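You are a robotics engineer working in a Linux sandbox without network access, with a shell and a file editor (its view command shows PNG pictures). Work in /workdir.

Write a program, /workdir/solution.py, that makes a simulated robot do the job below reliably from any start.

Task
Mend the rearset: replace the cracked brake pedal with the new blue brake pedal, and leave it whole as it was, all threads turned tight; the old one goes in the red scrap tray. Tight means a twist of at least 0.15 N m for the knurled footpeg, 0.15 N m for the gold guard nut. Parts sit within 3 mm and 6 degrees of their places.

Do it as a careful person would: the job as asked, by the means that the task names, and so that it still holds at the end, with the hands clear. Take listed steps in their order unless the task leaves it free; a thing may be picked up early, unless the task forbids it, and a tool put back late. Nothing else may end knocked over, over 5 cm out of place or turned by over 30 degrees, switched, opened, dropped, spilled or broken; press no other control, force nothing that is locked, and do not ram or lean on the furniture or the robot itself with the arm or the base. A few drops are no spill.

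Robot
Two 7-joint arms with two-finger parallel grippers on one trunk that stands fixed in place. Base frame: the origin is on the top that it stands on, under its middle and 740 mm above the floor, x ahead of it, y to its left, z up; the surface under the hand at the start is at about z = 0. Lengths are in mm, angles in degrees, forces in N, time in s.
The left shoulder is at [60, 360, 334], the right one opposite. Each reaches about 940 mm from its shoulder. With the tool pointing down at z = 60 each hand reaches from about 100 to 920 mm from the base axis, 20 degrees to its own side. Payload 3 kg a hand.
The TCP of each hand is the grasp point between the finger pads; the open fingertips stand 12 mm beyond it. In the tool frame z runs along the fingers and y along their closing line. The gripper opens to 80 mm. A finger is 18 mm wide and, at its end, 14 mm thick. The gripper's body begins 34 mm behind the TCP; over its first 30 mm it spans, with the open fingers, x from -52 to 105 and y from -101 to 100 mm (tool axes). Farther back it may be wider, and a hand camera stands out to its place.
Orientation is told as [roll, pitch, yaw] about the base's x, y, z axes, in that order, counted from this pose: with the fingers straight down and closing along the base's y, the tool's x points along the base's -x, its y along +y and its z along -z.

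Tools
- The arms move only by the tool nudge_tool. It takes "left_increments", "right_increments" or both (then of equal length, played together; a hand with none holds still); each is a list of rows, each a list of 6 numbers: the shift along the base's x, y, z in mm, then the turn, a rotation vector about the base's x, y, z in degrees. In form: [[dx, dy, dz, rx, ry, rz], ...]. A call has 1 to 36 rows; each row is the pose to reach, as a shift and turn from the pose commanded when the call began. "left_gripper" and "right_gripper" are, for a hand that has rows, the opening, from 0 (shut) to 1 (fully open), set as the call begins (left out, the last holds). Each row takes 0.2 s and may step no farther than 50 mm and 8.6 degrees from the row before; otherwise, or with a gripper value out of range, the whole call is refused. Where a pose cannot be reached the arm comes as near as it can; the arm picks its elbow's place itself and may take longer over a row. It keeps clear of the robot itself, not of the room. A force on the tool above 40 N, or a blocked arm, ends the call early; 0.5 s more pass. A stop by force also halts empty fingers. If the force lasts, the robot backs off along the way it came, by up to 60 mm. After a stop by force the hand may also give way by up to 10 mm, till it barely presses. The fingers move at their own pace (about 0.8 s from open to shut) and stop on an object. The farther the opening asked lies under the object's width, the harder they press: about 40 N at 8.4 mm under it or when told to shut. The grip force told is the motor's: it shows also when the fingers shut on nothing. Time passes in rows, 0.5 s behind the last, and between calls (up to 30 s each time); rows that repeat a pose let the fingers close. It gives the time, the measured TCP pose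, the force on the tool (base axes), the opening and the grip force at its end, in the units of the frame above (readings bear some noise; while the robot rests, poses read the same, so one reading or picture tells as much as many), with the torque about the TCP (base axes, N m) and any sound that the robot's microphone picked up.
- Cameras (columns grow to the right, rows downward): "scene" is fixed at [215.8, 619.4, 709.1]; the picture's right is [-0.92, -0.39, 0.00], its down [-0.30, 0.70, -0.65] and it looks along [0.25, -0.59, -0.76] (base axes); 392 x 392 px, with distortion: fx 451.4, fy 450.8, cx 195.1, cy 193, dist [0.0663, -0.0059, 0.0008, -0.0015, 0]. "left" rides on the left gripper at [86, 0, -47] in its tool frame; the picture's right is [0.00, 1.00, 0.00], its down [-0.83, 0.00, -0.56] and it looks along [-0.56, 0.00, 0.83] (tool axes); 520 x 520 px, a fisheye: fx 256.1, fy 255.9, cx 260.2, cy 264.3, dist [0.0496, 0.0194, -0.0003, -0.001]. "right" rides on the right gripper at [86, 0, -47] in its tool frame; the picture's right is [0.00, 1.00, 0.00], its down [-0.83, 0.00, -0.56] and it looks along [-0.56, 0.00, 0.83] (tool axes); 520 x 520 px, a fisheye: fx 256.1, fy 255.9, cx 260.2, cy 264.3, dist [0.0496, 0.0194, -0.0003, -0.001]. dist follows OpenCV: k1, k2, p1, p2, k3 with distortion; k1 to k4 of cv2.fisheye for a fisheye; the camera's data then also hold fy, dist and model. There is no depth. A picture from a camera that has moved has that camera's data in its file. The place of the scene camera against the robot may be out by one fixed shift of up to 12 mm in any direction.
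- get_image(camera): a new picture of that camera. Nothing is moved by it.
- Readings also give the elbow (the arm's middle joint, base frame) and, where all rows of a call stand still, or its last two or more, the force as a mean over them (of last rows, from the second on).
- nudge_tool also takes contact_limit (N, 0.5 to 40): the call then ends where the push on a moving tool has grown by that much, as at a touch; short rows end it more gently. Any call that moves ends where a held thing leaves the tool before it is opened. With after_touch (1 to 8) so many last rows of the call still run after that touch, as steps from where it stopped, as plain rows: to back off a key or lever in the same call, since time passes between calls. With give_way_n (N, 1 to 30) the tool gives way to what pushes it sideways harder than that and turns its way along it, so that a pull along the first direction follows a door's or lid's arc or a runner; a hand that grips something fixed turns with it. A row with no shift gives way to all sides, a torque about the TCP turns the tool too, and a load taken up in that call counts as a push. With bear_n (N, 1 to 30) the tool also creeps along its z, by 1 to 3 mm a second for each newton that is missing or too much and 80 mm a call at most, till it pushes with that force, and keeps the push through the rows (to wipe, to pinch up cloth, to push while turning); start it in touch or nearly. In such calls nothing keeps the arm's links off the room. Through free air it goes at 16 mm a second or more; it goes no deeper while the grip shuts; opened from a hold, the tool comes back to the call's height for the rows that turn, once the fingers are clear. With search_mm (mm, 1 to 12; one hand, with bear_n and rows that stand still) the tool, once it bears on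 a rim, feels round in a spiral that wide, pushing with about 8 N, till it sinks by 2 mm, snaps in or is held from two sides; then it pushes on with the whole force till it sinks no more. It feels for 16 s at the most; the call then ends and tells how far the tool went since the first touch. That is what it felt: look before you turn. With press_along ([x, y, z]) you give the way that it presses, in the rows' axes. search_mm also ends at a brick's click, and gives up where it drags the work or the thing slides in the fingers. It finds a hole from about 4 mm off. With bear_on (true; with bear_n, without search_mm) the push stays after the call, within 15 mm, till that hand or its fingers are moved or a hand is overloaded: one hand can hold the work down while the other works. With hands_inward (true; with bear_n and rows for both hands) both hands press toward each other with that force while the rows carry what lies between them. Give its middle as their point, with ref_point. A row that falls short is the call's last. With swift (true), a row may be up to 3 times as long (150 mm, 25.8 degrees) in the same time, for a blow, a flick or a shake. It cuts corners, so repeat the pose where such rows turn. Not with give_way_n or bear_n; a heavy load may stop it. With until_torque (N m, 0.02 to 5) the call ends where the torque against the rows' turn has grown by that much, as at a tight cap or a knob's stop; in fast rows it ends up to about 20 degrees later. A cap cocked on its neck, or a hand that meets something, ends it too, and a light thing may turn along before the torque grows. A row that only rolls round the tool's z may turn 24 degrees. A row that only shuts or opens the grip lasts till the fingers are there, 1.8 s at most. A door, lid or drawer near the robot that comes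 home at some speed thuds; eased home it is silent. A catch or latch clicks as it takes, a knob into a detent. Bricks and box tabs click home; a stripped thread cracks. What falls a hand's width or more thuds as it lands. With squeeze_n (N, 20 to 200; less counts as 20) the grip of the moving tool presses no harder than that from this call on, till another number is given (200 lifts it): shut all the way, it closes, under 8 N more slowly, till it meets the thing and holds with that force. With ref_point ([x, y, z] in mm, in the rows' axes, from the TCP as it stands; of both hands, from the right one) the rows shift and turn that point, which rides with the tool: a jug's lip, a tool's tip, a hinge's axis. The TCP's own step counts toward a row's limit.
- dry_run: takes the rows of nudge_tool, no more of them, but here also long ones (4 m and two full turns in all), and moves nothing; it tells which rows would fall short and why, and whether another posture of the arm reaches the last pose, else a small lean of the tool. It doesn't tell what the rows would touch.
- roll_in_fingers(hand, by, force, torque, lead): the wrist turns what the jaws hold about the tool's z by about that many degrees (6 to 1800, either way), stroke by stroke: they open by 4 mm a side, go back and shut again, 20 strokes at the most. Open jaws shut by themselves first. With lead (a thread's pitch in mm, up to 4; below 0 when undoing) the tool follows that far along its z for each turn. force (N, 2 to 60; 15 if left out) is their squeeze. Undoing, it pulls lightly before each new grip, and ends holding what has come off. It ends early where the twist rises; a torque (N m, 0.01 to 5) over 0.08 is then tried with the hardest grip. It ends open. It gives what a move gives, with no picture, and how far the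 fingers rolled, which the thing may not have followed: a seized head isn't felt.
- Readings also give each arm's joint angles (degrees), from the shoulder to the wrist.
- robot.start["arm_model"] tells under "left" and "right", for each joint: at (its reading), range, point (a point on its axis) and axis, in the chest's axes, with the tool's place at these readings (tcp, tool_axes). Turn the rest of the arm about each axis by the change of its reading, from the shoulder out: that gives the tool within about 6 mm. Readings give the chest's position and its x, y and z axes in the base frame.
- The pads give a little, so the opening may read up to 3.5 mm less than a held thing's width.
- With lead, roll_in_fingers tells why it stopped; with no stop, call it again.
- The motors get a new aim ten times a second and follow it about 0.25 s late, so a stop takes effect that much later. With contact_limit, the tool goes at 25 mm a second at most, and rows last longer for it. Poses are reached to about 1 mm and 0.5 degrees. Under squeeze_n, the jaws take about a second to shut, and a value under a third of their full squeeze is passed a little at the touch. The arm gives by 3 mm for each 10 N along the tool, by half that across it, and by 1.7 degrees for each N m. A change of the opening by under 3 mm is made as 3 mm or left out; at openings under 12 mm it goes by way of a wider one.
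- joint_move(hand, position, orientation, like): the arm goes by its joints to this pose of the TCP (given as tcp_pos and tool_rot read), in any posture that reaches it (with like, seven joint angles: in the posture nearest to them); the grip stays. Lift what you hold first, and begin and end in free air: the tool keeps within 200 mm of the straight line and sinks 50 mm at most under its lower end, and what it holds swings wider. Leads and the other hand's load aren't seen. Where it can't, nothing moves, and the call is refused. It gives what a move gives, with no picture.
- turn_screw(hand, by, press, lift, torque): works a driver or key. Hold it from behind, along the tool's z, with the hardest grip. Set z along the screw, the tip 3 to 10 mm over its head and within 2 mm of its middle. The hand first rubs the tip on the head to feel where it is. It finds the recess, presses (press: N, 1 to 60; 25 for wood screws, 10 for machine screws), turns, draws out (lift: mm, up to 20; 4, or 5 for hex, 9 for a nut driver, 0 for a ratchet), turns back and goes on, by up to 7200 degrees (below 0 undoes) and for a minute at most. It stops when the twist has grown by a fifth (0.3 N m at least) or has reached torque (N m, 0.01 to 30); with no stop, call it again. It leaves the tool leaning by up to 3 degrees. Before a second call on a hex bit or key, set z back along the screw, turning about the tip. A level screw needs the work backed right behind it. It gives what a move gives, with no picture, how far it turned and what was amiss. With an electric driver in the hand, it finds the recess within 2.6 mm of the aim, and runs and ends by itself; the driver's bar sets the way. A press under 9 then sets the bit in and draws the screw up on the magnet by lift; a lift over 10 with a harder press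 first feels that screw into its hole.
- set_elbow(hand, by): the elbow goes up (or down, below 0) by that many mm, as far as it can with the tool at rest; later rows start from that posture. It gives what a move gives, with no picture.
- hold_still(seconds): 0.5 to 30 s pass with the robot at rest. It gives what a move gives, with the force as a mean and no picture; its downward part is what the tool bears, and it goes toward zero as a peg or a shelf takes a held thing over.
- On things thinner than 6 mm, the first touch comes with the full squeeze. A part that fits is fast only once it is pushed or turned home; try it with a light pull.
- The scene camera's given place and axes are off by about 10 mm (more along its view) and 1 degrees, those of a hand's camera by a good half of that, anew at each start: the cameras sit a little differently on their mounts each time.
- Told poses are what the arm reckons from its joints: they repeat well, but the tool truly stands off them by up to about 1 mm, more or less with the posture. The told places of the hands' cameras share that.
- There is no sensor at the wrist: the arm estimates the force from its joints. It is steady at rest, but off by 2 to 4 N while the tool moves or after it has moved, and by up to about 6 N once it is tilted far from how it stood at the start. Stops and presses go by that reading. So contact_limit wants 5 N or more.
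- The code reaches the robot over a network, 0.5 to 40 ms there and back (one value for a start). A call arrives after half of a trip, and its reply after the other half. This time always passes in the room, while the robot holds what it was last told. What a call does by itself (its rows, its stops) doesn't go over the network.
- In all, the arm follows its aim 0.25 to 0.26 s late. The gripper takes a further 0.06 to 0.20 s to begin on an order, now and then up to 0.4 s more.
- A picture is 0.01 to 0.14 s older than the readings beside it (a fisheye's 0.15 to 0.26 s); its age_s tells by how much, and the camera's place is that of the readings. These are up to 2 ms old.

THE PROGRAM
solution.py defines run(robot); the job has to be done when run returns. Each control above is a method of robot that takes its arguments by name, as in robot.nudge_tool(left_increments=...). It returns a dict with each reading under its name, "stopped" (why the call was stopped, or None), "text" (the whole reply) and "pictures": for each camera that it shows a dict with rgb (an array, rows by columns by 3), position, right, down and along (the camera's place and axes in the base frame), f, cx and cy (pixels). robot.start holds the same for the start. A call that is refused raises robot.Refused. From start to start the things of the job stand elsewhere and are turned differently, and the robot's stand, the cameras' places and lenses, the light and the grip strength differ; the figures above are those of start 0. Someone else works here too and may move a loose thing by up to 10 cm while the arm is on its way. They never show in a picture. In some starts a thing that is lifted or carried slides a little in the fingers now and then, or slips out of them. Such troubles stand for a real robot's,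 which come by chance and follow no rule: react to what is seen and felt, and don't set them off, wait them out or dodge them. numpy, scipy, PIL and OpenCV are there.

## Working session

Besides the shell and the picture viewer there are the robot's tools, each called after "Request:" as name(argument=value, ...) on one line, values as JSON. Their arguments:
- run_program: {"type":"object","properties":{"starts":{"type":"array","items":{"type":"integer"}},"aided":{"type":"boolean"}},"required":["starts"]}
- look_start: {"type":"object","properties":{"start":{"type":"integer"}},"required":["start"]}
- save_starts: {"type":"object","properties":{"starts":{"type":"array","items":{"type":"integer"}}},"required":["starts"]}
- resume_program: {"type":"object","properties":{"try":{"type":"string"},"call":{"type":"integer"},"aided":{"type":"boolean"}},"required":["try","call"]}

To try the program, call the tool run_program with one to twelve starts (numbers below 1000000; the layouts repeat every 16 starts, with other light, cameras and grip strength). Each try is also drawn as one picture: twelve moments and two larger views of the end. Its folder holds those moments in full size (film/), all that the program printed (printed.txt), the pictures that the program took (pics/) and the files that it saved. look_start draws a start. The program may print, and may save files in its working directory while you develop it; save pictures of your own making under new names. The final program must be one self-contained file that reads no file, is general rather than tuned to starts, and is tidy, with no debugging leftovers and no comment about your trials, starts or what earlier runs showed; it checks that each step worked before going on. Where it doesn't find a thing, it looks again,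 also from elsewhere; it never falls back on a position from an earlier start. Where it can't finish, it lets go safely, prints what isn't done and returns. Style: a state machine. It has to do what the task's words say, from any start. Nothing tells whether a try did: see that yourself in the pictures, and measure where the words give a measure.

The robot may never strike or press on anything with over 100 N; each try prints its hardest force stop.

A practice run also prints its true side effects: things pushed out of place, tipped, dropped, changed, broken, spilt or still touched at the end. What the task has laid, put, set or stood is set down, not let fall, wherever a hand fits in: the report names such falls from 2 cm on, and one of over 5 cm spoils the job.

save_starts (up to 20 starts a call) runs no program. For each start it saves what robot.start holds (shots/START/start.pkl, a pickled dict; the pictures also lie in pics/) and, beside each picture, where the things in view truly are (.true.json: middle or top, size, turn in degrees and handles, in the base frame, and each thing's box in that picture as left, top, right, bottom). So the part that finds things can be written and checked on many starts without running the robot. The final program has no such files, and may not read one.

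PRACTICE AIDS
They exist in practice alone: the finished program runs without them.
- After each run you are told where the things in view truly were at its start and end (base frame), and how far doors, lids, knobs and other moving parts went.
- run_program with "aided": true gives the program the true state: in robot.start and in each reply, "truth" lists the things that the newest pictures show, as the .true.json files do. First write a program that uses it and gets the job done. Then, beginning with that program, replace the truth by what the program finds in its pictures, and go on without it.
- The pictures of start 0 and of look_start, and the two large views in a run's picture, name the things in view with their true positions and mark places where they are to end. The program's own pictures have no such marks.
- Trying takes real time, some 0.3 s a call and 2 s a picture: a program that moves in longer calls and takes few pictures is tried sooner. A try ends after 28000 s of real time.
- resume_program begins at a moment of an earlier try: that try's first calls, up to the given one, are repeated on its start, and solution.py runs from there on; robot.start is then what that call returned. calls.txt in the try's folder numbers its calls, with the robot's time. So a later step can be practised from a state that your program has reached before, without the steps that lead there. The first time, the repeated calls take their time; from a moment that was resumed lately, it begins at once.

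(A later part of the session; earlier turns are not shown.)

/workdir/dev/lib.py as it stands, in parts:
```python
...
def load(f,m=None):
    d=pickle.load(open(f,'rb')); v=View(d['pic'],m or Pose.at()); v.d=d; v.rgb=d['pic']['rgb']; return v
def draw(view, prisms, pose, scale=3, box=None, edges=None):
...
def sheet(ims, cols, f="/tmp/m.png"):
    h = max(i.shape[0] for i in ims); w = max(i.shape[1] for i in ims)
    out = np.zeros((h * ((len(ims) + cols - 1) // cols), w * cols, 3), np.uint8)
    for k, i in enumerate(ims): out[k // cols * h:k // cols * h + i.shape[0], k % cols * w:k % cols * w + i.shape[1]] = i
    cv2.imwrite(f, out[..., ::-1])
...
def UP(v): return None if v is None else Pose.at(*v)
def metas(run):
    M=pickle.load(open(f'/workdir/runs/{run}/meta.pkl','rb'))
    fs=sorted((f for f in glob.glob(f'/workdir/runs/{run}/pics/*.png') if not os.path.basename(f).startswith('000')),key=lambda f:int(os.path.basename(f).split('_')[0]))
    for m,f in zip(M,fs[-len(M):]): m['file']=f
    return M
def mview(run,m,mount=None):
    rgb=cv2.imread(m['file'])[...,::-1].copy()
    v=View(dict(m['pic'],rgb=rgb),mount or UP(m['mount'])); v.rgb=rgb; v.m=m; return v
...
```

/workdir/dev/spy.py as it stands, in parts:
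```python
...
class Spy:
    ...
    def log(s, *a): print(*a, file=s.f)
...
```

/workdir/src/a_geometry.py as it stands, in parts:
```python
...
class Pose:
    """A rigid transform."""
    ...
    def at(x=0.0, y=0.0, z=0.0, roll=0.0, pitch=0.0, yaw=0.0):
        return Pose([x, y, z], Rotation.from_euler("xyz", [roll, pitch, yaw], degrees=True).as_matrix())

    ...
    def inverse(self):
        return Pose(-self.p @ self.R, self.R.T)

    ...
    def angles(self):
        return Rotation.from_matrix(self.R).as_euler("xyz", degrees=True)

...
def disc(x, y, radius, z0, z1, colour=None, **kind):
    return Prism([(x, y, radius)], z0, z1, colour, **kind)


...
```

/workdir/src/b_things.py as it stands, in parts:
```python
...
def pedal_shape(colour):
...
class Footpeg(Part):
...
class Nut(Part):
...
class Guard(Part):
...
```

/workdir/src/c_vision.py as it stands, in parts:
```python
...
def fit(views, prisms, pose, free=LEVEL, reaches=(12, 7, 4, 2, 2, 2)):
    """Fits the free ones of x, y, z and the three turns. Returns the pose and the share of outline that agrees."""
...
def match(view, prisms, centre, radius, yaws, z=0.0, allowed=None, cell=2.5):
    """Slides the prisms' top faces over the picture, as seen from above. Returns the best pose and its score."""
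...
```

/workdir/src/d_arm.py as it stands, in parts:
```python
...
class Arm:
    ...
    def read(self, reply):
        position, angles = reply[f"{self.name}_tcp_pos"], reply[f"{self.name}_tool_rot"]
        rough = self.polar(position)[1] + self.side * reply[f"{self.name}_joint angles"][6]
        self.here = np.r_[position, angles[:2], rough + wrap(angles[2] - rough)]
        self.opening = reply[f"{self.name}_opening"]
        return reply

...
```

```bash
cd /workdir; cat > dev/lg.sh <<'EOF'
#!/bin/bash
# compact view of a log on stdin
sed -E -e 's/stopped in row ([0-9]+) \((left|right) hand\): /S\1 /; s/the force on the tool changed by as much as was asked.*/touch/; s/\[|\]|,|\x27//g; s/ nudg//; s/squeeze_n: 200 //; s/contact_limit/cl/; s/-0\.0 /0 /g; s/\.0\b//g; s/ +/ /g' | cut -c1-${1:-230}
EOF
chmod +x dev/lg.sh; echo "--1"; sed -n '/^PLAN/,$p' runs/013_start1/log.txt | dev/lg.sh 330; echo "--0"; tail -16 runs/013_start0/log.txt | dev/lg.sh 330;  echo "--10"; tail -14 runs/013_start10/log.txt | dev/lg.sh 330; echo "--9"; tail -22 runs/013_start9/log.txt | dev/lg.sh
```

```text
--1
PLAN t=89
 = left footpeg jig pose 228.2 39.37 47 0 0 -97.82 grip 0 0 56 0 0 135 goal None None cpu 0
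GRASP footpeg t=89
 63 90 L 1x0 0 0 0 0 0 {gripper: 0.51} -> 278 67.5 160.1 0 0 32 F -0.9 0.5 1.3 op 41 j -16 -40 78 158 57 49 45 
 64 95 L 23x-34.9 -21.1 0 0 0 -162.8 -> 242.5 46.4 160.2 -0.1 0.2 -131 F 0.4 0.2 -0.6 op 41 j 11 -19 55 161 29 34 -91 
 65 98 L 10x-14.3 -7.5 -0.1 -0.2 0.2 -66.4 -> 228.6 38.7 159.9 -0.1 -0.1 162.7 F -0.1 -0.8 0.4 op 41 j 24 -16 43 162 21 32 -150 
 66 99 L 2x-0.4 0.2 -16.9 -0.1 -0.1 -0.1 -> 228.1 38.6 143.5 -0.1 -0.1 162.7 F -1.4 0 1.3 op 41 j 22 -12 44 162 18 28 -148 
 67 101 L 9x0.1 0.3 -32.5 -0.1 -0.1 -0.1 {cl: 9} -> 228.1 39.2 110.6 -0.1 -0.1 162.8 F -2.5 -1.7 0.3 op 41 j 17 -3 47 163 7 20 -140 
 68 102 L 2x0.1 -0.3 -7.6 -0.1 -0.1 -0.2 {cl: 9} -> 227.9 39.5 103.2 0.5 0.1 162.7 F 0.3 1.5 1.5 op 41 j 16 -1 47 163 4 17 -138 
 69 103 L 1x0 0 0 0 0 0 {gripper: 0} -> 228.4 38.6 103.1 0.5 0.1 162.7 F -0.2 -1.9 2.2 op 22.6 j 16 -1 47 163 3 17 -137 
 = left footpeg jig pose 228.17 38.88 47 0 0 -97.75 grip 0 0 56.2 0.5 0.1 -99.55 goal None None cpu 0
 T footpeg 228 39 87 -98 tilt 0 47 127 inhand 0.5 -0.4 -16.1 99.3
UNSCREW footpeg t=103
 70 104 L 2x0 0 0 0 0 0 -> 228.4 38.6 103.1 0.5 0.1 162.6 F 0.1 -1.9 2.1 op 22.6 j 16 -1 47 163 3 17 -137 
 71 118 L roll {by: -1800 lead: -1.5 force: 35} -> 227.9 38.7 103.9 -0.2 0 -21 F -1 0.3 1.4 op 22.4 j 13 -1 50 163 3 18 39 the force on the tool passed its limit at 50 N (the readings are from after the stop); the commanded pose is now the measured one {stops so far: 1 the hardest at 50 N fingers rolled: -158 strokes: 3}
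TROUBLE the footpeg doesnt come off: the force on the tool passed its limit at 50 N (the readings are from after the stop); the commanded pose is now the measured one
 T footpeg 228 39 88 81 tilt 0 48 128 inhand -0. 0.4 -15.9 102
RECOVER footpeg t=118
 T footpeg 228 39 88 81 tilt 0 48 128 inhand -0. 0.4 -15.9 102
 73 PIC left
GIVE_UP footpeg t=119
 T footpeg 228 39 88 81 tilt 0 48 128 inhand -0. 0.4 -15.9 102.2
--0
 = left heel guard jig pose 255.53 8.61 54 0 0 -100.19 grip -0.44 0 18.7 0 0 0 goal 120 -150 0 0 0 -55.19 table cpu 0
 T heel 277 -8 64 -100 tilt 0 54 73 inhand 12.7 24.4 -8.8 0.6
LIFT heel guard t=631
 145 632 L 6x0 0 21 0 0 0 {cl: 15} -> 255.5 9.2 94.1 0 0 -100.6 F -1.2 -0.9 -1.2 op 11.3 j 69 6 -8 156 3 18 -42 
 T heel 277 -8 85 -100 tilt 0 75 94 inhand 13. 24.3 -9.1 0.6
 147 PIC left
CARRY heel guard t=633
 148 634 L 2x0 0 13.3 0 0 0 -> 255.3 9.5 107.2 0 0 -100.5 F -1.2 -0.6 -1.7 op 11.3 j 69 3 -8 156 1 21 -41 
 149 636 L 9x-135.1 -219.1 -0.1 0 0 -14.7 -> 146.3 -183.9 106.8 0 -0.2 -113.1 F 0.3 -1.7 -1.1 op 11.3 j 81 21 0 127 0 31 -32 {left hand out of reach approached as fa: row 8 (row 8: the arm would meet the other arm; short by 37 mm and 2 degrees)}
TROUBLE the left arm cant reach its aim
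 T heel 164 -206 98 -113 tilt 0 88 107 inhand 13.4 25. -8.8 0.1
RECOVER heel guard t=636
 T heel 164 -206 98 -113 tilt 0 88 107 inhand 13.4 25. -8.8 0.1
 151 PIC left
GIVE_UP heel guard t=638
 T heel 164 -205 98 -113 tilt 0 88 107 inhand 12.6 24.3 -9. 0.1
--10
CARRY guard nut 2 t=620
 133 621 R 2x0 0 2.8 0 0 0 -> 288.2 87.6 100.5 -0.5 -0.6 -62.1 F 0.6 -1.8 -0.4 op 19.6 j -4 40 65 132 -56 45 -197 
 134 626 R 23x-127.7 85.4 -0.1 0 -0.9 -160.9 -> 160.5 172.8 100.3 -0.2 -0.1 137.4 F 1.3 -1.3 0.7 op 19.6 j 39 28 39 128 -31 34 -37 
 135 628 R 7x-40.5 17.2 0.1 -0.2 0.1 -44.3 -> 134.5 184.1 100.6 0 -0.2 108.6 F 0 -1.7 -2.4 op 19.6 j 47 27 34 126 -26 34 -8 {right hand out of reach approached as f: row 5 (row 5: the arm would meet the other arm; short by 8 mm and 8 degrees)}
TROUBLE the right arm cant reach its aim
 T nut 141 130 8 73 tilt 0 0 15 inhand -53.7 11.1 -92.4 -35.6
 T nut 135 185 91 176 tilt 1 83 99 inhand 0.7 -0.8 -9.6 67.4
RECOVER guard nut 2 t=628
 T nut 141 130 8 73 tilt 0 0 15 inhand -53.7 11.1 -92.4 -35.6
 T nut 135 185 91 176 tilt 1 83 99 inhand 0.7 -0.8 -9.6 67.4
 137 PIC right
GIVE_UP guard nut 2 t=629
 T nut 141 130 8 73 tilt 0 0 15 inhand -53.4 11.3 -92.4 -35.7
 T nut 135 185 91 176 tilt 1 83 99 inhand 0.8 -0.7 -9.5 67.3
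--9
 101 418 L roll {by: -1800 lead: -1 force: 35} -> 237.6 -69.7 86.9 -0.1 -0.3 67.1 F -0.7 -0.2 -0.5 op 19.7 j 103 17 -32 143 22 24 119 it has come off its thread and is still held {fingers rolled: -270 strokes: 2}
 102 419 L 1x0 0 0 0 0 0 {gripper: 0} -> 237.6 -69.7 86.8 -0.1 -0.3 67.1 F -1 0.1 -0.4 op 19.6 j 103 17 -32 143 22 24 119 
 T nut 237 -70 77 0 tilt 0 70 85 inhand -0.6 0.5 -9.8 -67.1
 T nut 232 -120 66 -102 tilt 0 59 74 inhand -48.6 -14.4 -20.6 -169.1
LIFT guard nut 1 t=419
 103 420 L 3x0 0 10 0 0 0 {cl: 15} -> 237.4 -69.6 97 -0.1 -0.4 67.1 F 0.1 0.3 -1.2 op 19.6 j 108 16 -37 143 22 25 119 
 T nut 237 -70 87 0 tilt 0 80 95 inhand -0.6 0.2 -10. -67.1
 T nut 232 -120 66 -102 tilt 0 59 74 inhand -48.7 -14.6 -30.7 -169.1
 105 PIC left
CARRY guard nut 1 t=421
 106 426 L 23x129.9 60.3 0.1 0.3 0.4 -164.9 -> 367.2 -8.9 97.2 0 0.1 -97.6 F -3.5 1 1.6 op 19.6 j 64 15 -12 141 7 25 -53 
 107 430 L 15x72.8 58.9 -0.1 0 -0.2 -105.1 -> 440 49.6 96.8 0.1 0.1 157.1 F -3.6 -1.3 0.8 op 0 j 36 16 3 139 -2 25 -162 S15 the held thing left the tool; the commanded pose is now the measured one 
TROUBLE the left arm was stopped: S15 the held thing left the tool; the commanded pose is now the measured one
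 T nut 448 -76 12 103 tilt 14 1 22 inhand -56.1 112.4 -85.1 -54.1
 T nut 232 -120 66 -102 tilt 0 59 74 inhand 125.7 237.1 -31. 100.9
RECOVER guard nut 1 t=430
 T nut 448 -76 12 103 tilt 14 1 22 inhand -56.1 112.4 -85.1 -54.1
 T nut 232 -120 66 -102 tilt 0 59 74 inhand 125.7 237.1 -31. 100.9
 109 PIC left
GIVE_UP guard nut 1 t=431
 T nut 463 -60 8 -75 tilt 0 0 15 inhand -63.7 91.9 -89.1 127.9
 T nut 232 -120 66 -102 tilt 0 59 74 inhand 125.7 237.1 -31. 100.9
```

```bash
cd /workdir && grep -E "^(UNSCREW|TIGHTEN)|roll" runs/013_start13/log.txt | dev/lg.sh 250 | sed 's/fingers rolled/fr/' | cut -c1-220; python3 - <<'EOF'
import pickle
s=pickle.load(open('/workdir/shots/0/start.pkl','rb'))
print(s['arm_model']['left'])
EOF
```

```text
UNSCREW footpeg t=106
 71 177 L roll {by: -1800 lead: -1.5 force: 35} -> 176.1 -65 107.6 -0.6 -0.2 31.5 F 0.6 1.1 -1.5 op 35.4 j 60 8 14 149 -6 22 111 {fr: -961 strokes: 7}
 74 236 L roll {by: -1800 lead: -1.5 force: 35} -> 176.1 -65.1 115.1 0.4 -0.3 20.4 F -0.6 0 -1 op 22.3 j 53 7 21 148 -7 25 100 it has come off its thread and is still held {fr: -770 strokes: 5}
UNSCREW guard nut 1 t=264
 95 334 L roll {by: -1800 lead: -1 force: 35} -> 235.2 -0.8 76.3 0.3 0 80.5 F 0.6 0.6 -1.5 op 32.8 j 118 15 -47 153 36 20 118 {fr: -1000 strokes: 6}
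 98 410 L roll {by: -1800 lead: -1 force: 35} -> 235.2 -0.4 78.9 0.2 -0.7 80.7 F -1.4 0.1 0.2 op 31.9 j 123 16 -51 153 37 21 119 {fr: -1000 strokes: 6}
 101 430 L roll {by: -1800 lead: -1 force: 35} -> 235.5 -0.1 84.2 0.8 -0.2 80.7 F 0.6 -0.1 -1.3 op 20 j 125 15 -54 153 36 22 119 it has come off its thread and is still held {fr: -280 strokes: 2}
UNSCREW guard nut 2 t=457
 120 522 L roll {by: -1800 lead: -1 force: 35} -> 231.5 -51.3 75.3 -0.1 0.6 78.1 F 0.4 0.8 -0.8 op 32.8 j 114 20 -41 146 36 22 119 {fr: -1000 strokes: 6}
 123 597 L roll {by: -1800 lead: -1 force: 35} -> 231.8 -51.1 78.4 0 -0.8 68 F -1.3 0.3 -0.5 op 32.8 j 104 17 -33 146 24 22 119 {fr: -990 strokes: 6}
 126 616 L roll {by: -1800 lead: -1 force: 35} -> 232.7 -50.6 83.9 0.5 0.1 67.6 F 0.6 0.4 -0.5 op 20 j 100 15 -30 147 21 22 119 it has come off its thread and is still held {fr: -270 strokes: 2}
TIGHTEN guard nut 2 t=788
 257 851 L roll {by: 1800 lead: 1 force: 15 torque: 0.3} -> 231.6 -51.1 78 -0.9 0.5 57.5 F -0.1 -0.4 -0.9 op 33.1 j -4 35 63 143 -62 35 -192 {fr: 1180 strokes: 7}
 260 937 L roll {by: 1800 lead: 1 force: 15 torque: 0.3} -> 232.2 -50.8 74.8 0.9 0.1 101.5 F 0.1 -0.5 0 op 32.8 j -1 33 60 143 -57 33 -152 the twist at the wrist rose to the torque asked for {fr: 952 strokes: 9}
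TIGHTEN guard nut 1 t=970
 289 1033 L roll {by: 1800 lead: 1 force: 15 torque: 0.3} -> 235.2 -0.8 76.6 -0.4 -0.1 59.9 F 0.2 0.9 -1.9 op 32.2 j -16 34 68 150 -66 35 -190 {fr: 1180 strokes: 7}
 292 1103 L roll {by: 1800 lead: 1 force: 15 torque: 0.3} -> 235.6 -1.1 74.4 0.2 0.1 102.1 F 0.7 0.4 -0.4 op 33.3 j -11 29 64 150 -60 30 -152 the twist at the wrist rose to the torque asked for {fr: 965 strokes: 7}
TIGHTEN footpeg t=1135
 322 1198 L roll {by: 1800 lead: 1.5 force: 15 torque: 0.3} -> 176.5 -64.6 103.4 -0.5 -0.6 50 F 0.9 2.2 -0.7 op 35.7 j -7 41 74 143 -64 45 -191 {fr: 1180 strokes: 7}
 325 1225 L roll {by: 1800 lead: 1.5 force: 15 torque: 0.3} -> 176.8 -65.5 102.5 0.2 0.3 117.6 F 0 0.6 -0.2 op 36 j 0 29 68 145 -52 34 -132 the twist at the wrist rose to the torque asked for {fr: 234 strokes: 3}
{'at': [11.36, 13.7, 5.43, 105.94, -1.48, 60.4, 17.35], 'range': [[-164.0, 164.0], [-99.0, 99.0], [-164.0, 164.0], [6.0, 174.0], [-164.0, 164.0], [-33.0, 179.0], [-209.0, 119.0]], 'point': [[60.0, 360.0, 0.0], [60.0, 360.0, 0.0], [133.4, 345.3, 307.0], [210.1, 321.9, 287.6], [568.3, 212.1, 169.8], [568.3, 212.1, 169.8], [652.3, 185.8, 62.8]], 'axis': [[0.0, 0.0, -1.0], [0.197, 0.9804, 0.0], [-0.2323, 0.0467, -0.9715], [0.2863, 0.9579, -0.0224], [-0.83, 0.2596, 0.4936], [0.2986, 0.9544, 0.0001], [-0.0004, 0.0, 1.0]], 'slides': [False, False, False, False, False, False, False], 'tcp': [652.4, 185.8, -37.2], 'tool_axes': [[-1.0, 0.0003, -0.0004], [0.0003, 1.0, 0.0], [0.0004, 0.0, -1.0]]}
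```

```bash
cd /workdir && awk '/^SIGHT blue/{p=1} p' runs/013_start5/log.txt | dev/lg.sh 200 | grep -v "1x" | head -42
```

```text
SIGHT blue pedal t=702
 178 703 R 6x0 0 192.1 0 0 0 -> 328.3 254.5 256.1 0.1 0.1 -9.5 F 0.9 0.6 -0.1 op 47.1 j 45 27 25 95 -13 61 84 
 179 708 R 22x102.6 -600.4 -0.1 -0.1 -0.1 -22.6 -> 430.9 -345.2 255.7 0.1 -0.3 -32 F 0.2 -0.8 0.2 op 47.1 j 5 -25 -2 157 -1 48 35 
 181 PIC right
 = right blue pedal table pose 391.68 -322.75 0 0 0 155.92 grip 0 0 14 0 0 172 goal 328.81 255.07 4 0 0 178.39 tray cpu 0.2
 T blue 359 -304 23 156 tilt 0 0 46 inhand -84.1 -3.6 -232.3 -172
GRASP blue pedal t=709
 182 710 R 3x-39.3 22.5 0.4 0.1 0.3 -0.1 -> 392.2 -323.2 255.6 -0.3 -0.1 -32.1 F 1.4 0.3 1.1 op 47.1 j 6 -33 0 162 0 50 39 
 183 712 R 7x-0.5 0.5 -201.6 0.3 -0.1 0 -> 391.4 -322.4 54.3 0 0 -32.1 F -0.4 0.7 0.2 op 47.1 j 6 8 0 166 -1 6 39 
 184 715 R 9x0.3 -0.3 -32.3 0 0 0 {cl: 9} -> 391.3 -322.5 22 0 0 -32.1 F 1.1 -1.4 0 op 47.1 j 6 16 0 164 -1 -1 39 
 185 716 R 3x0.4 -0.2 -8 0 0 0 {cl: 9} -> 392.5 -323.2 14 0 0 -32.1 F 0.3 0.2 -0.7 op 47.1 j 6 18 0 164 -1 -2 39 
 = right blue pedal table pose 391.68 -322.75 0 0 0 155.92 grip 0 0 14 0 0 171.98 goal 328.81 255.07 4 0 0 178.39 tray cpu 0
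 T blue 359 -304 23 156 tilt 0 0 46 inhand -38.5 -1.6 9.1 -171.9
LIFT blue pedal t=717
 187 718 R 4x0 0 15.1 0 0 0 {cl: 15} -> 392.2 -322.8 29.6 0 -0.1 -32.1 F -0.5 -0.1 -0.9 op 29.1 j 6 14 0 165 -1 1 39 
 T blue 359 -304 39 156 tilt 0 16 62 inhand -38.1 -1.7 9.5 -171.9
 189 PIC right
CARRY blue pedal t=719
 190 720 R 3x0 0 66.4 0 0 0 -> 392 -323 95.9 0 -0.1 -32.1 F 0.1 -0.7 -0.5 op 29.1 j 6 -2 1 168 0 15 39 
 191 724 R 16x-170 346.6 0.1 0 0.1 112.1 -> 221.6 24 95.7 0.3 0.4 79.9 F -0.5 -1.3 -0.7 op 29.1 j 34 9 30 153 -12 21 -4 
 192 725 R 2x0.4 -0.4 -17.7 0.3 -0.4 0.1 -> 222.8 23.1 78.2 -0.1 -0.1 79.8 F -0.3 0.6 -0.9 op 29.1 j 36 12 27 152 -19 18 1 
 = right blue pedal hand pose 391.68 -322.75 0 0 0 155.92 grip 0 0 14 0 0 171.98 goal 222.04 23.64 31 0 0 -92.02 jig cpu 0
 T blue 218 -16 85 -91 tilt 4 55 114 inhand -39.3 -2.2 6.9 -170.8
 194 PIC right
MOUNT blue pedal t=726
 200 733 R 25x0.6 -0.5 -24.9 0 -0.3 0.2 {cl: 6} -> 222.2 22.9 52 0.3 -0.1 80 F 0.5 -1.2 0.3 op 29.1 j 40 17 21 151 -25 14 5 S15 touch
 201 734 R 2x-0.2 0.7 25 -0.2 -0.3 0 -> 221.8 23.7 77 -0.1 0.1 80.2 F -0.8 0.1 -1.2 op 29.1 j 36 12 27 152 -19 18 1 
 207 742 R 24x0.4 0.2 -23.2 0 0.1 -0.1 {cl: 6} -> 221.9 23.3 50.5 0 0.1 79.6 F 1.5 -0.7 -0.2 op 29.1 j 41 18 21 151 -26 14 6 S17 touch
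 208 742 R 2x0.8 0.3 26.5 0.1 0 0.4 -> 223 23.9 77.5 0 0 80.1 F 0 0.2 -0.3 op 29.1 j 36 13 27 152 -19 18 1 
 214 749 R 25x-0.1 0.4 -24.6 -0.1 0 -0.1 {cl: 6} -> 221.7 23.2 58.1 0 -0.1 80.1 F 0.8 0.1 -1.3 op 29.1 j 39 16 23 151 -25 15 5 S10 touch
 215 750 R 2x0.7 1 18.9 -0.1 0 -0.1 -> 222.9 25.4 76.8 0 0.5 79.7 F 0.3 0.2 -0.4 op 29.1 j 36 13 27 152 -19 18 1 
 221 756 R 24x-0.5 0.5 -23.9 0.3 -0.1 0.4 {cl: 6} -> 221.6 23.3 58.6 0 0.3 79.7 F 0.6 -1.7 -0.9 op 29.1 j 39 16 23 151 -24 16 5 S10 touch
 222 757 R 2x0.1 0.9 18.4 0.3 -0.1 0.3 -> 221 24.5 76.5 0 0 80.2 F -0.2 0.8 -2 op 29.1 j 36 13 27 152 -20 18 1 
 228 764 R 24x0.1 0 -23.9 -0.1 0 -0.2 {cl: 6} -> 221.9 23.1 53.9 0 0 80.2 F 0.2 0.5 -0.6 op 29.1 j 40 17 22 151 -26 15 6 S14 touch
 229 764 R 2x-0.6 0.5 23.1 0 0 -0.2 -> 220.8 23.5 76.5 0 -0.1 79.7 F 0.2 -0.8 -0.9 op 29.1 j 36 13 27 152 -20 17 2 
 235 772 R 25x-0.4 -0.3 -24.2 0.2 0.3 -0.2 {cl: 6} -> 222 23.3 51.2 0.1 0.4 79.6 F -0.5 -1 1 op 29.1 j 40 18 22 150 -26 15 7 S18 touch
 236 773 R 2x-0.3 -0.3 25.8 0.4 -0.2 0.4 -> 221.3 22.7 76.9 0.1 -0.3 80.1 F 0.5 0.2 -1 op 29.1 j 35 12 28 152 -20 17 1 
 242 780 R 24x-1 0.3 -23.5 -0.2 -0.2 -0.1 {cl: 6} -> 221.9 23.1 52.2 0.1 -0.2 80 F -0.5 -0.1 1.2 op 29.1 j 39 17 22 151 -26 14 6 S15 touch
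 243 781 R 2x0.5 -0.1 24.8 -0.2 -0.1 0 -> 222.9 22.1 77 -0.2 0.1 80 F 0.5 0.1 -0.9 op 29.1 j 35 12 28 152 -20 18 2 
 249 787 R 25x0 0.5 -24.2 -0.2 -0.4 0.3 {cl: 6} -> 222.8 22.8 58.2 0.3 -0.1 79.8 F -0.8 -0.9 0.7 op 29.1 j 38 16 24 151 -25 15 5 S9 touch
 250 788 R 2x0.6 0.8 18.8 -0.2 -0.3 0.2 -> 223.9 23.7 77.3 0 0.2 79.7 F 1 -0.7 -1.7 op 29.1 j 35 13 28 152 -20 18 2 
 256 794 R 25x0.4 0 -24 -0.2 0.1 -0.1 {cl: 6} -> 222.6 23.8 59.7 -0.1 -0.2 80.1 F -0.4 -0.9 0.6 op 29.1 j 38 16 24 151 -25 15 5 S8 touch
```

```bash
cd /workdir && cat > dev/slides.py <<'EOF'
import sys,re,numpy as np
for f in sys.argv[1:]:
    st=None; out=[]; cur=None
    for l in open(f+'/log.txt'):
        if re.match('[A-Z]{3}',l): st=l.split()[0]; name=' '.join(l.split()[1:-1]); t=l.split()[-1]
        m=re.match(r' +T (\w+) .* tilt (\d+) .* inhand \[(.*)\] (\S+)',l)
        if m:
            v=np.array(m[3].split(),float)
            if np.linalg.norm(v[:2])>(100 if m[1] in('blue','cracked') else 40 if m[1]=='heel' else 14) or abs(v[2])>35: continue
            if st in('GRASP','UNSCREW'): cur=(v,int(m[2]),float(m[4]))
            if st in('LIFT','CARRY') and cur:
                d=v-cur[0]; dy=(float(m[4])-cur[2]+180)%360-180
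                if np.abs(d).max()>1.4 or abs(int(m[2])-cur[1])>1 or abs(dy)>1.5: out.append('%s %s %s d%s tilt%d>%s yaw%.0f'%(t,st[:2],m[1],d.round(1),cur[1],m[2],dy))
                elif st=='CARRY': out.append('.')
    print(f.split('/')[-1],' '.join(out))
EOF
python3 dev/slides.py runs/013_start*; awk '/^CARRY blue/{p=1} p' runs/013_start13/log.txt | dev/lg.sh 200 | awk '/^MOUNT/{p=1} /^(RELEASE|TIGHTEN)/{p=0} p' | sed -E 's/ op .* j [-0-9 ]+//' | head -70
```

```text
013_start0 . . .
013_start1 
013_start10 . .
013_start13 . . . . . . . . . .
013_start5 . . . . . t=719 CA blue d[-0.8 -0.6 -2.2] tilt0>4 yaw1
013_start9 .
MOUNT blue pedal t=713
 193 714 L 1x0.6 -0.8 -3.7 0 0.1 0.2 -> 176.9 -65.6 74.4 0.3 -0.3 -108.3 F -0.7 1.1 -1.3
 194 714 L 1x-0.4 0.8 -3.1 0 0.2 -0.4 -> 176.5 -64.6 71.1 -0.1 -0.6 -108.9 F -1.6 1.2 -1
 195 715 L 1x0 -0.2 -2.3 0.1 -0.3 0.2 -> 176.2 -64.7 68.9 0.2 -0.2 -108.9 F -1 0.4 -1.1
 196 716 L 1x0.3 -0.1 -2.1 -0.2 0.2 0.2 -> 177 -64.8 67 -0.1 -0.6 -108.4 F -0.3 -0.4 -1.5
 197 716 L 1x-0.5 0 -1.7 0.1 -0.3 -0.3 -> 176.7 -65.3 66 0.2 -0.1 -108.9 F -0.4 -0.1 -0.9
 198 722 L 25x-0.2 0.5 -24.7 -0.3 0.2 0.2 {cl: 6} -> 176.2 -65.1 44.4 0.3 -0.7 -108.9 F -0.2 -0.8 1.1S25 touch
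 T blue 165 -101 53 -101 tilt 0 30 76 inhand 37.7 1.1 8.1 7.9
 200 PIC left
MOUNT heel guard t=746
 221 747 L 1x0.2 -0.2 -4.6 -0.2 -0.1 0.5 -> 191.3 -3.3 101 0.2 -0.5 -100.7 F 0.8 -0.3 -0.4
 222 747 L 1x0 0.4 -2.6 0.2 0.2 0 -> 191.5 -3.3 98.4 -0.1 -0.2 -100.6 F 0.3 0.5 -1.2
 223 748 L 1x-0.2 0.4 -2.5 -0.1 -0.1 -0.1 -> 190.8 -2.3 95.8 -0.1 -0.2 -100.7 F 0.2 0.7 -0.7
 224 749 L 1x0.5 -0.6 -1.9 -0.1 -0.1 0 -> 191.2 -2.9 93.7 0.2 -0.4 -100.6 F -0.3 1 -0.4
 225 750 L 1x0.1 0 -1.3 0.1 0.2 -0.1 -> 192.1 -3.3 91.9 -0.1 -0.2 -101 F -0.6 0.5 -1
 226 755 L 23x-0.8 0.4 -22.5 -0.1 -0.1 0.3 {cl: 6} -> 191.5 -3.6 73.3 0 -0.2 -101 F -1.6 -0.9 1.1S23 touch
 T heel 213 -20 64 -101 tilt 0 54 73 inhand 12. 24.2 -9.3 0
 228 PIC left
MOUNT guard nut 2 t=780
 248 781 L 1x-0.2 0.4 -4.2 -0.2 -0.1 -0.1 -> 231.4 -50.4 96.5 0.3 0 -22.2 F 0 -0.5 -0.7
 249 782 L 1x0.6 -0.5 -2.7 -0.2 -0.2 -0.1 -> 232 -51.2 94.1 0 -0.5 -22.2 F -0.1 -0.8 -0.7
 250 782 L 1x0 0.3 -2.8 0.3 0.1 -0.1 -> 232.7 -50.9 91.2 0 -0.5 -22.2 F 0.3 -1.1 -0.7
 251 783 L 1x-0.7 0 -1.9 0.3 0.1 -0.1 -> 232.2 -50.1 89 0.3 0 -22.2 F 0.6 -1.3 -0.1
 252 784 L 1x-0.2 -0.8 -1.2 -0.2 -0.2 -0.1 -> 231.4 -51.4 87.6 0.4 -0.4 -22.5 F 0.5 -0.5 -1.5
 253 787 L 12x0.6 0.5 -11.3 -0.1 0.2 0.2 {cl: 6} -> 232.2 -50.9 79.9 0.4 -0.4 -22.5 F 0.3 0 0.1S10 touch
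 T nut 420 70 8 -117 tilt 0 0 15 inhand 126.7 183.1 -74.1 -94.5
 T nut 232 -51 72 -99 tilt 0 65 80 inhand -0.2 -0.2 -7.9 -76.5
 255 PIC left
MOUNT guard nut 1 t=962
 280 963 L 1x-0.4 -0.5 -4 0.4 0.3 0.2 -> 235.4 -1.2 96.9 -0.1 0.3 -18.8 F 0.5 0.9 -2.1
 281 964 L 1x0.1 0.5 -3 0 -0.1 -0.3 -> 234.7 -0.4 94.1 -0.1 0.3 -19.3 F 1.5 -0.3 -1.7
 282 965 L 1x0.8 -0.3 -2.7 0 -0.1 0.2 -> 236.7 -1.2 91.5 -0.1 0.3 -18.8 F 1.1 -0.4 -1
 283 965 L 1x-1.2 0.5 -2.1 0 -0.1 -0.3 -> 234.9 -0.8 88.9 -0.1 0.2 -19.3 F 1.6 -1.6 -0.3
 284 966 L 1x0.6 0.1 -1 0 0 0.2 -> 235.9 0.1 87.8 -0.1 0.2 -18.8 F 1.1 -1.2 -0.2
 285 969 L 12x-0.4 -0.8 -11.4 0 0 -0.3 {cl: 6} -> 235.2 -0.5 80.3 -0.1 0.2 -19.3 F 0.2 -1.5 0.1S11 touch
 T nut 235 0 72 -132 tilt 0 65 80 inhand -0.3 0.4 -8.3 -112.7
 T nut 232 -51 67 -102 tilt 0 59 74 inhand 13.7 -48.7 -13.3 -82.7
 287 PIC left
MOUNT footpeg t=1127
 313 1128 L 1x-0.1 -0.6 -4.4 0.1 -0.2 -0.2 -> 176.7 -65.7 129.7 0.5 0.1 -29.5 F -0.1 0.2 -0.8
 314 1129 L 1x-0.2 0.9 -3.5 -0.2 0.2 -0.2 -> 176 -64.3 126 0.4 0.1 -29.5 F 0.7 0.4 0.6
 315 1129 L 1x0.5 -0.5 -2.3 -0.1 0.2 -0.2 -> 176.8 -64.5 123.4 0 0.3 -30 F -0.5 0.8 0.3
 316 1130 L 1x-0.3 -0.3 -1.7 0.1 -0.2 0.3 -> 177.2 -65.3 122.2 0 0.3 -29.5 F -0.4 -0.1 -0.8
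 317 1131 L 1x-0.7 0.5 -2 0.1 -0.2 -0.2 -> 176 -64.5 119.9 0.4 0.1 -29.5 F -1 0.2 -1.6
 318 1134 L 12x0.5 -0.3 -11.7 -0.1 0.2 -0.2 {cl: 6} -> 176.1 -64.9 109.4 0.4 0.1 -29.5 F -1.4 0.9 -0.4S12 touch
 T footpeg 176 -64 93 115 tilt 0 53 133 inhand -0.5 0.6 -16.4 144.5
 320 PIC left
```

```bash
cd /workdir && cat > /tmp/t8.py <<'EOF'
exec(open('/workdir/dev/lib.py').read())
ims=[]
def shape(n): return {'footpeg':Footpeg.shape+Footpeg.body,'heel guard':Guard.shape,'cracked pedal':pedal_shape('rust'),'blue pedal':pedal_shape('blue')}.get(n,Nut.shape)
for run,sel in (('013_start13',lambda m:m['state']=='carry' and m['poses']['cracked pedal'][1]=='tray' and m['part']!='guard nut 1'),('013_start5',lambda m:m['part']=='blue pedal' and m['state'] in('lift','carry'))):
    for m in metas(run):
        if sel(m):
            v=mview(run,m); pose=Pose.at(*m['here'])*UP(m['grip']).inverse()
            ims.append(draw(v,shape(m['part']),pose,1.5)[90:690,140:640])
sheet(ims,3)
EOF
python3 /tmp/t8.py
```

```text
(no output)
```

View /tmp/m.png

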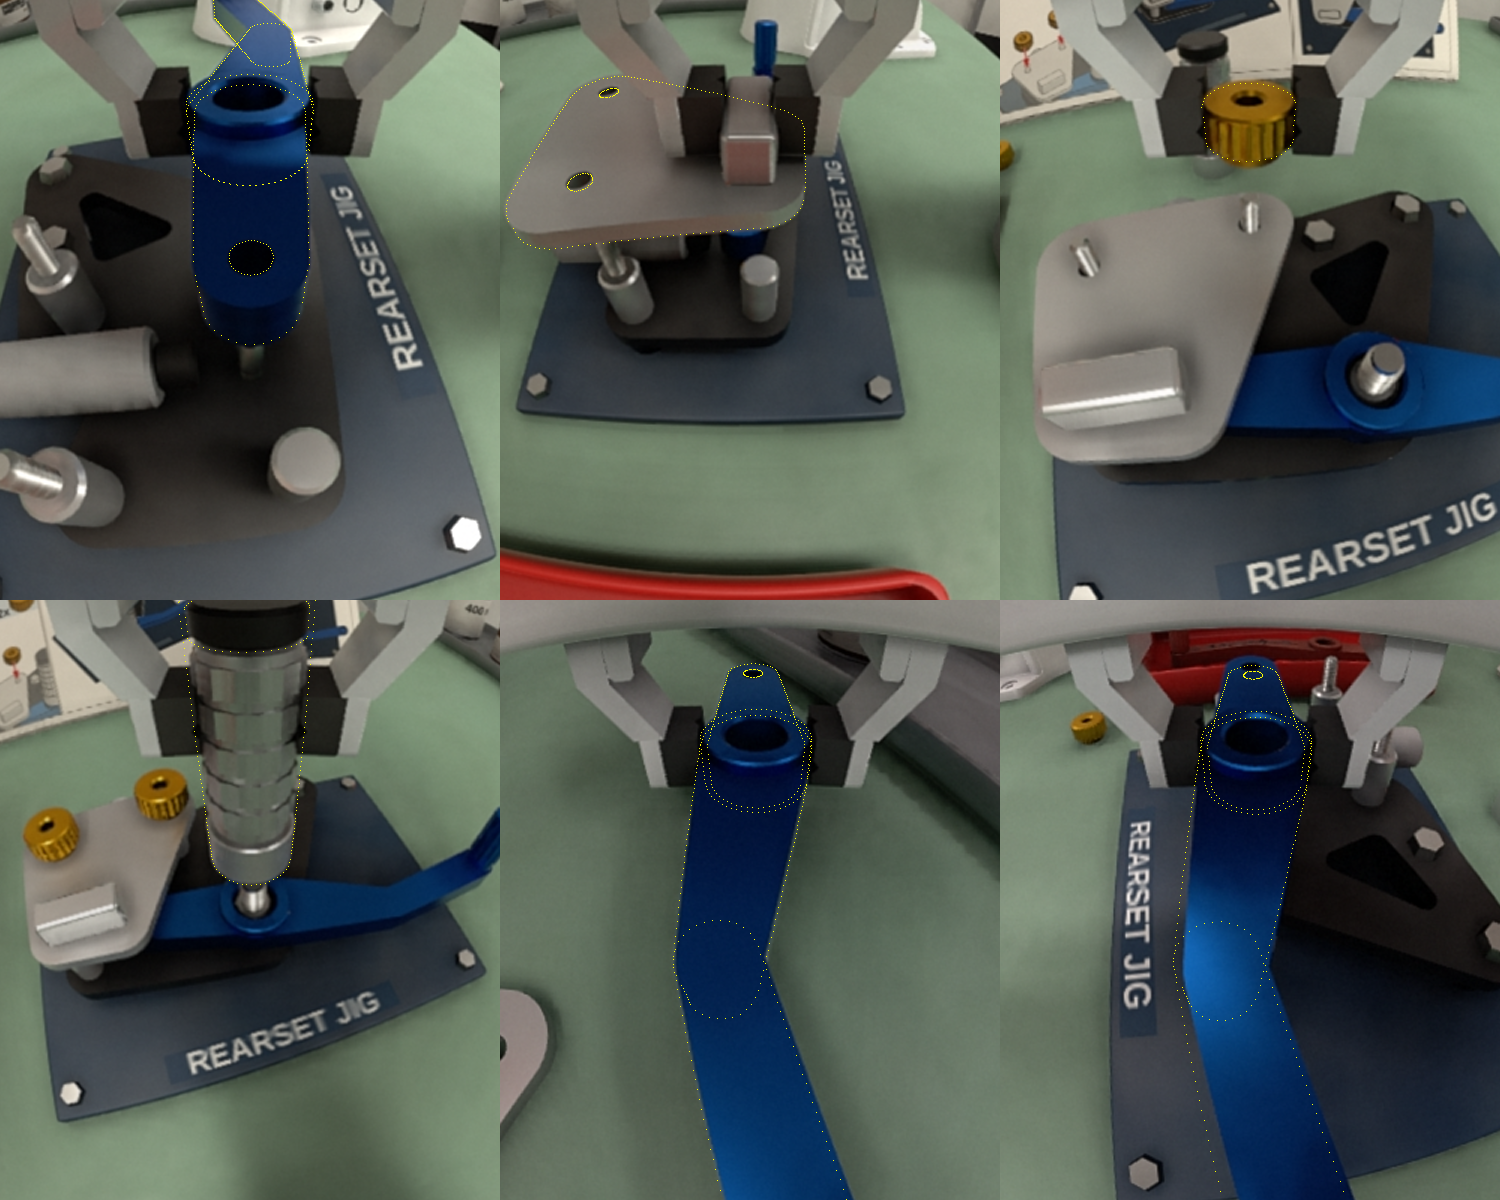

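```bash
cd /workdir && cat > /tmp/t9.py <<'EOF'
exec(open('/workdir/dev/lib.py').read())
def shape(n): return {'footpeg':Footpeg.shape+[disc(0,0,11,0,8)],'heel guard':Guard.shape,'cracked pedal':pedal_shape('rust'),'blue pedal':pedal_shape('blue')}.get(n,Nut.shape)
rows=[]
for run in sorted(os.listdir('runs')):
    if not run.startswith('013'): continue
    for m in metas(run):
        if m['state'] in('lift','carry','mount','recover') and m['open']>5:
            v=mview(run,m); hand=Pose.at(*m['here']); v.camera=hand.inverse()*v.camera; g=UP(m['grip']); n=m['part']
            s='%-14s %-9s %-6s'%(n,run[4:],m['state'])
            for free in ([(2,),(1,2,4)] if 'nut' in n or 'peg' in n else [(0,2,4),(0,1,2,4,5)]):
                p,q=fit([v],shape(n),g.inverse(),free); d=p*g
                s+='  %s %s %.2f'%(d.p.round(2),d.angles[1:].round(2),q)
            rows.append(s)
print('\n'.join(r for r in sorted(rows) if 'lift' not in r or 'pedal' in r or 'heel' in r))
EOF
python3 /tmp/t9.py
```

```text
blue pedal     start13   carry   [-0.55  0.    0.59] [ 0.01 -0.  ] 0.39  [-0.55  0.2   0.44] [0.19 0.22] 0.41
blue pedal     start13   lift    [-0.66  0.   -0.13] [0.06 0.  ] 0.51  [-0.94  0.06  0.01] [0.29 0.22] 0.50
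blue pedal     start13   mount   [-0.23 -0.    0.66] [ 0.55 -0.  ] 0.33  [-0.42  0.04  0.86] [0.69 0.27] 0.31
blue pedal     start5    carry   [ 6.22  0.   -1.44] [-2.76 -0.  ] 0.46  [-0.52 -0.08  0.91] [-3.31  1.09] 0.73
blue pedal     start5    lift    [ 1.82  0.   -0.35] [ 0.78 -0.  ] 0.67  [-0.63 -0.12  0.47] [0.54 0.37] 0.73
blue pedal     start5    recover  [ 6.18  0.   -0.5 ] [-7.63  0.  ] 0.43  [-1.67 -0.01  1.22] [-9.18  1.31] 0.70
cracked pedal  start13   carry   [-3.53  0.    8.01] [ 6.23 -0.  ] 0.12  [7.83 0.24 3.48] [4.62 0.73] 0.12
cracked pedal  start13   lift    [ 0.29 -0.   -0.29] [ 1.81 -0.  ] 0.54  [ 0.02 -0.01 -0.02] [1.84 0.15] 0.56
cracked pedal  start5    carry   [ 5.13 -0.   -2.58] [-0.97 -0.  ] 0.37  [-0.91 -0.02  0.05] [-0.92  0.8 ] 0.48
cracked pedal  start5    lift    [ 3.45 -0.   -1.28] [-0.41 -0.  ] 0.50  [-1.71 -0.1   0.49] [-0.95  0.82] 0.68
footpeg        start0    carry   [ 0.    0.   -1.92] [0. 0.] 0.29  [-1.05 -0.45 -1.17] [-1.07 -0.  ] 0.31
footpeg        start1    recover  [0.   0.   0.13] [0. 0.] 0.30  [-3.62  0.89  3.35] [-3.7  0. ] 0.26
footpeg        start10   carry   [ 0.    0.   -1.06] [0. 0.] 0.21  [-2.14 -0.35 -0.06] [-2.18  0.  ] 0.38
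footpeg        start13   carry   [ 0.   0.  -1.2] [0. 0.] 0.29  [-4.38 -1.05  0.32] [-4.54 -0.  ] 0.27
footpeg        start13   carry   [0.   0.   1.19] [0. 0.] 0.20  [-7.87 -2.43  4.68] [-8.05  0.  ] 0.29
footpeg        start13   mount   [0.   0.   0.79] [0. 0.] 0.21  [-4.2  -0.71  1.38] [-4.29  0.  ] 0.28
footpeg        start5    carry   [ 0.    0.   -0.62] [0. 0.] 0.27  [ 1.21  0.31 -1.46] [1.24 0.  ] 0.34
footpeg        start9    carry   [ 0.    0.   -0.01] [0. 0.] 0.28  [-0.83 -0.08  0.13] [-0.85 -0.  ] 0.32
guard nut 1    start0    carry   [0.   0.   0.77] [0. 0.] 0.48  [-2.24  0.14  0.32] [-8.48  0.  ] 0.52
guard nut 1    start10   carry   [0.   0.   1.75] [0. 0.] 0.54  [-2.44  0.34  1.23] [-9.7  0. ] 0.66
guard nut 1    start13   carry   [0.   0.   1.35] [0. 0.] 0.46  [-2.59 -0.01  1.33] [-10.  -0.] 0.68
guard nut 1    start13   carry   [0.   0.   1.37] [0. 0.] 0.50  [-2.48  0.39  0.94] [-9.56 -0.  ] 0.62
guard nut 1    start13   mount   [0.   0.   0.45] [0. 0.] 0.54  [-1.89 -0.1   0.09] [-7.29  0.  ] 0.59
guard nut 1    start5    carry   [0.   0.   0.22] [0. 0.] 0.59  [-1.92  0.35  0.11] [-7.17 -0.  ] 0.68
guard nut 2    start0    carry   [0.   0.   0.03] [0. 0.] 0.38  [-2.33 -0.06 -0.49] [-8.94  0.  ] 0.50
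guard nut 2    start10   recover  [ 0.    0.   -0.91] [0. 0.] 0.55  [-2.12  0.15 -1.3 ] [-7.97  0.  ] 0.62
guard nut 2    start13   carry   [0.   0.   0.76] [0. 0.] 0.43  [-2.34 -0.14  0.5 ] [-9.08  0.  ] 0.61
guard nut 2    start13   carry   [0.   0.   1.03] [0. 0.] 0.43  [-2.53  0.22  0.43] [-10.33  -0.  ] 0.48
guard nut 2    start13   mount   [0.   0.   0.47] [0. 0.] 0.50  [-2.32  0.03  0.05] [-9.03 -0.  ] 0.68
guard nut 2    start5    carry   [ 0.    0.   -0.32] [0. 0.] 0.62  [-1.62 -0.08 -0.4 ] [-6.33 -0.  ] 0.71
heel guard     start0    lift    [-0.46  0.    0.48] [-0.07  0.  ] 0.64  [0.06 0.46 0.07] [-0.23 -0.01] 0.65
heel guard     start0    recover  [5.8  0.   0.81] [0.08 0.  ] 0.27  [ 7.2   7.64 -5.27] [0.29 0.77] 0.36
heel guard     start13   carry   [-0.21  0.    0.81] [0.01 0.  ] 0.64  [0.21 0.42 0.38] [-0.18 -0.16] 0.64
heel guard     start13   carry   [-0.42 -0.    1.27] [-0.07 -0.  ] 0.67  [ 6.02 -2.12  3.28] [3.96 4.39] 0.44
heel guard     start13   lift    [-0.15 -0.    0.86] [-0.01  0.  ] 0.62  [0.35 0.47 0.39] [-0.22 -0.14] 0.62
heel guard     start13   lift    [0.07 0.   0.67] [-0.2  0. ] 0.68  [0.23 0.21 0.46] [-0.31 -0.12] 0.68
heel guard     start13   mount   [-0.1   0.    2.82] [2.76 0.  ] 0.33  [ 4.14 -0.84  2.55] [3.51 2.28] 0.31
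heel guard     start5    carry   [0.37 0.   0.55] [-0.27 -0.  ] 0.75  [0.32 0.13 0.71] [-0.12 -0.11] 0.75
heel guard     start5    lift    [-0.17  0.    0.81] [-0.26 -0.  ] 0.67  [-0.13  0.19  1.09] [ 0.09 -0.33] 0.67
```

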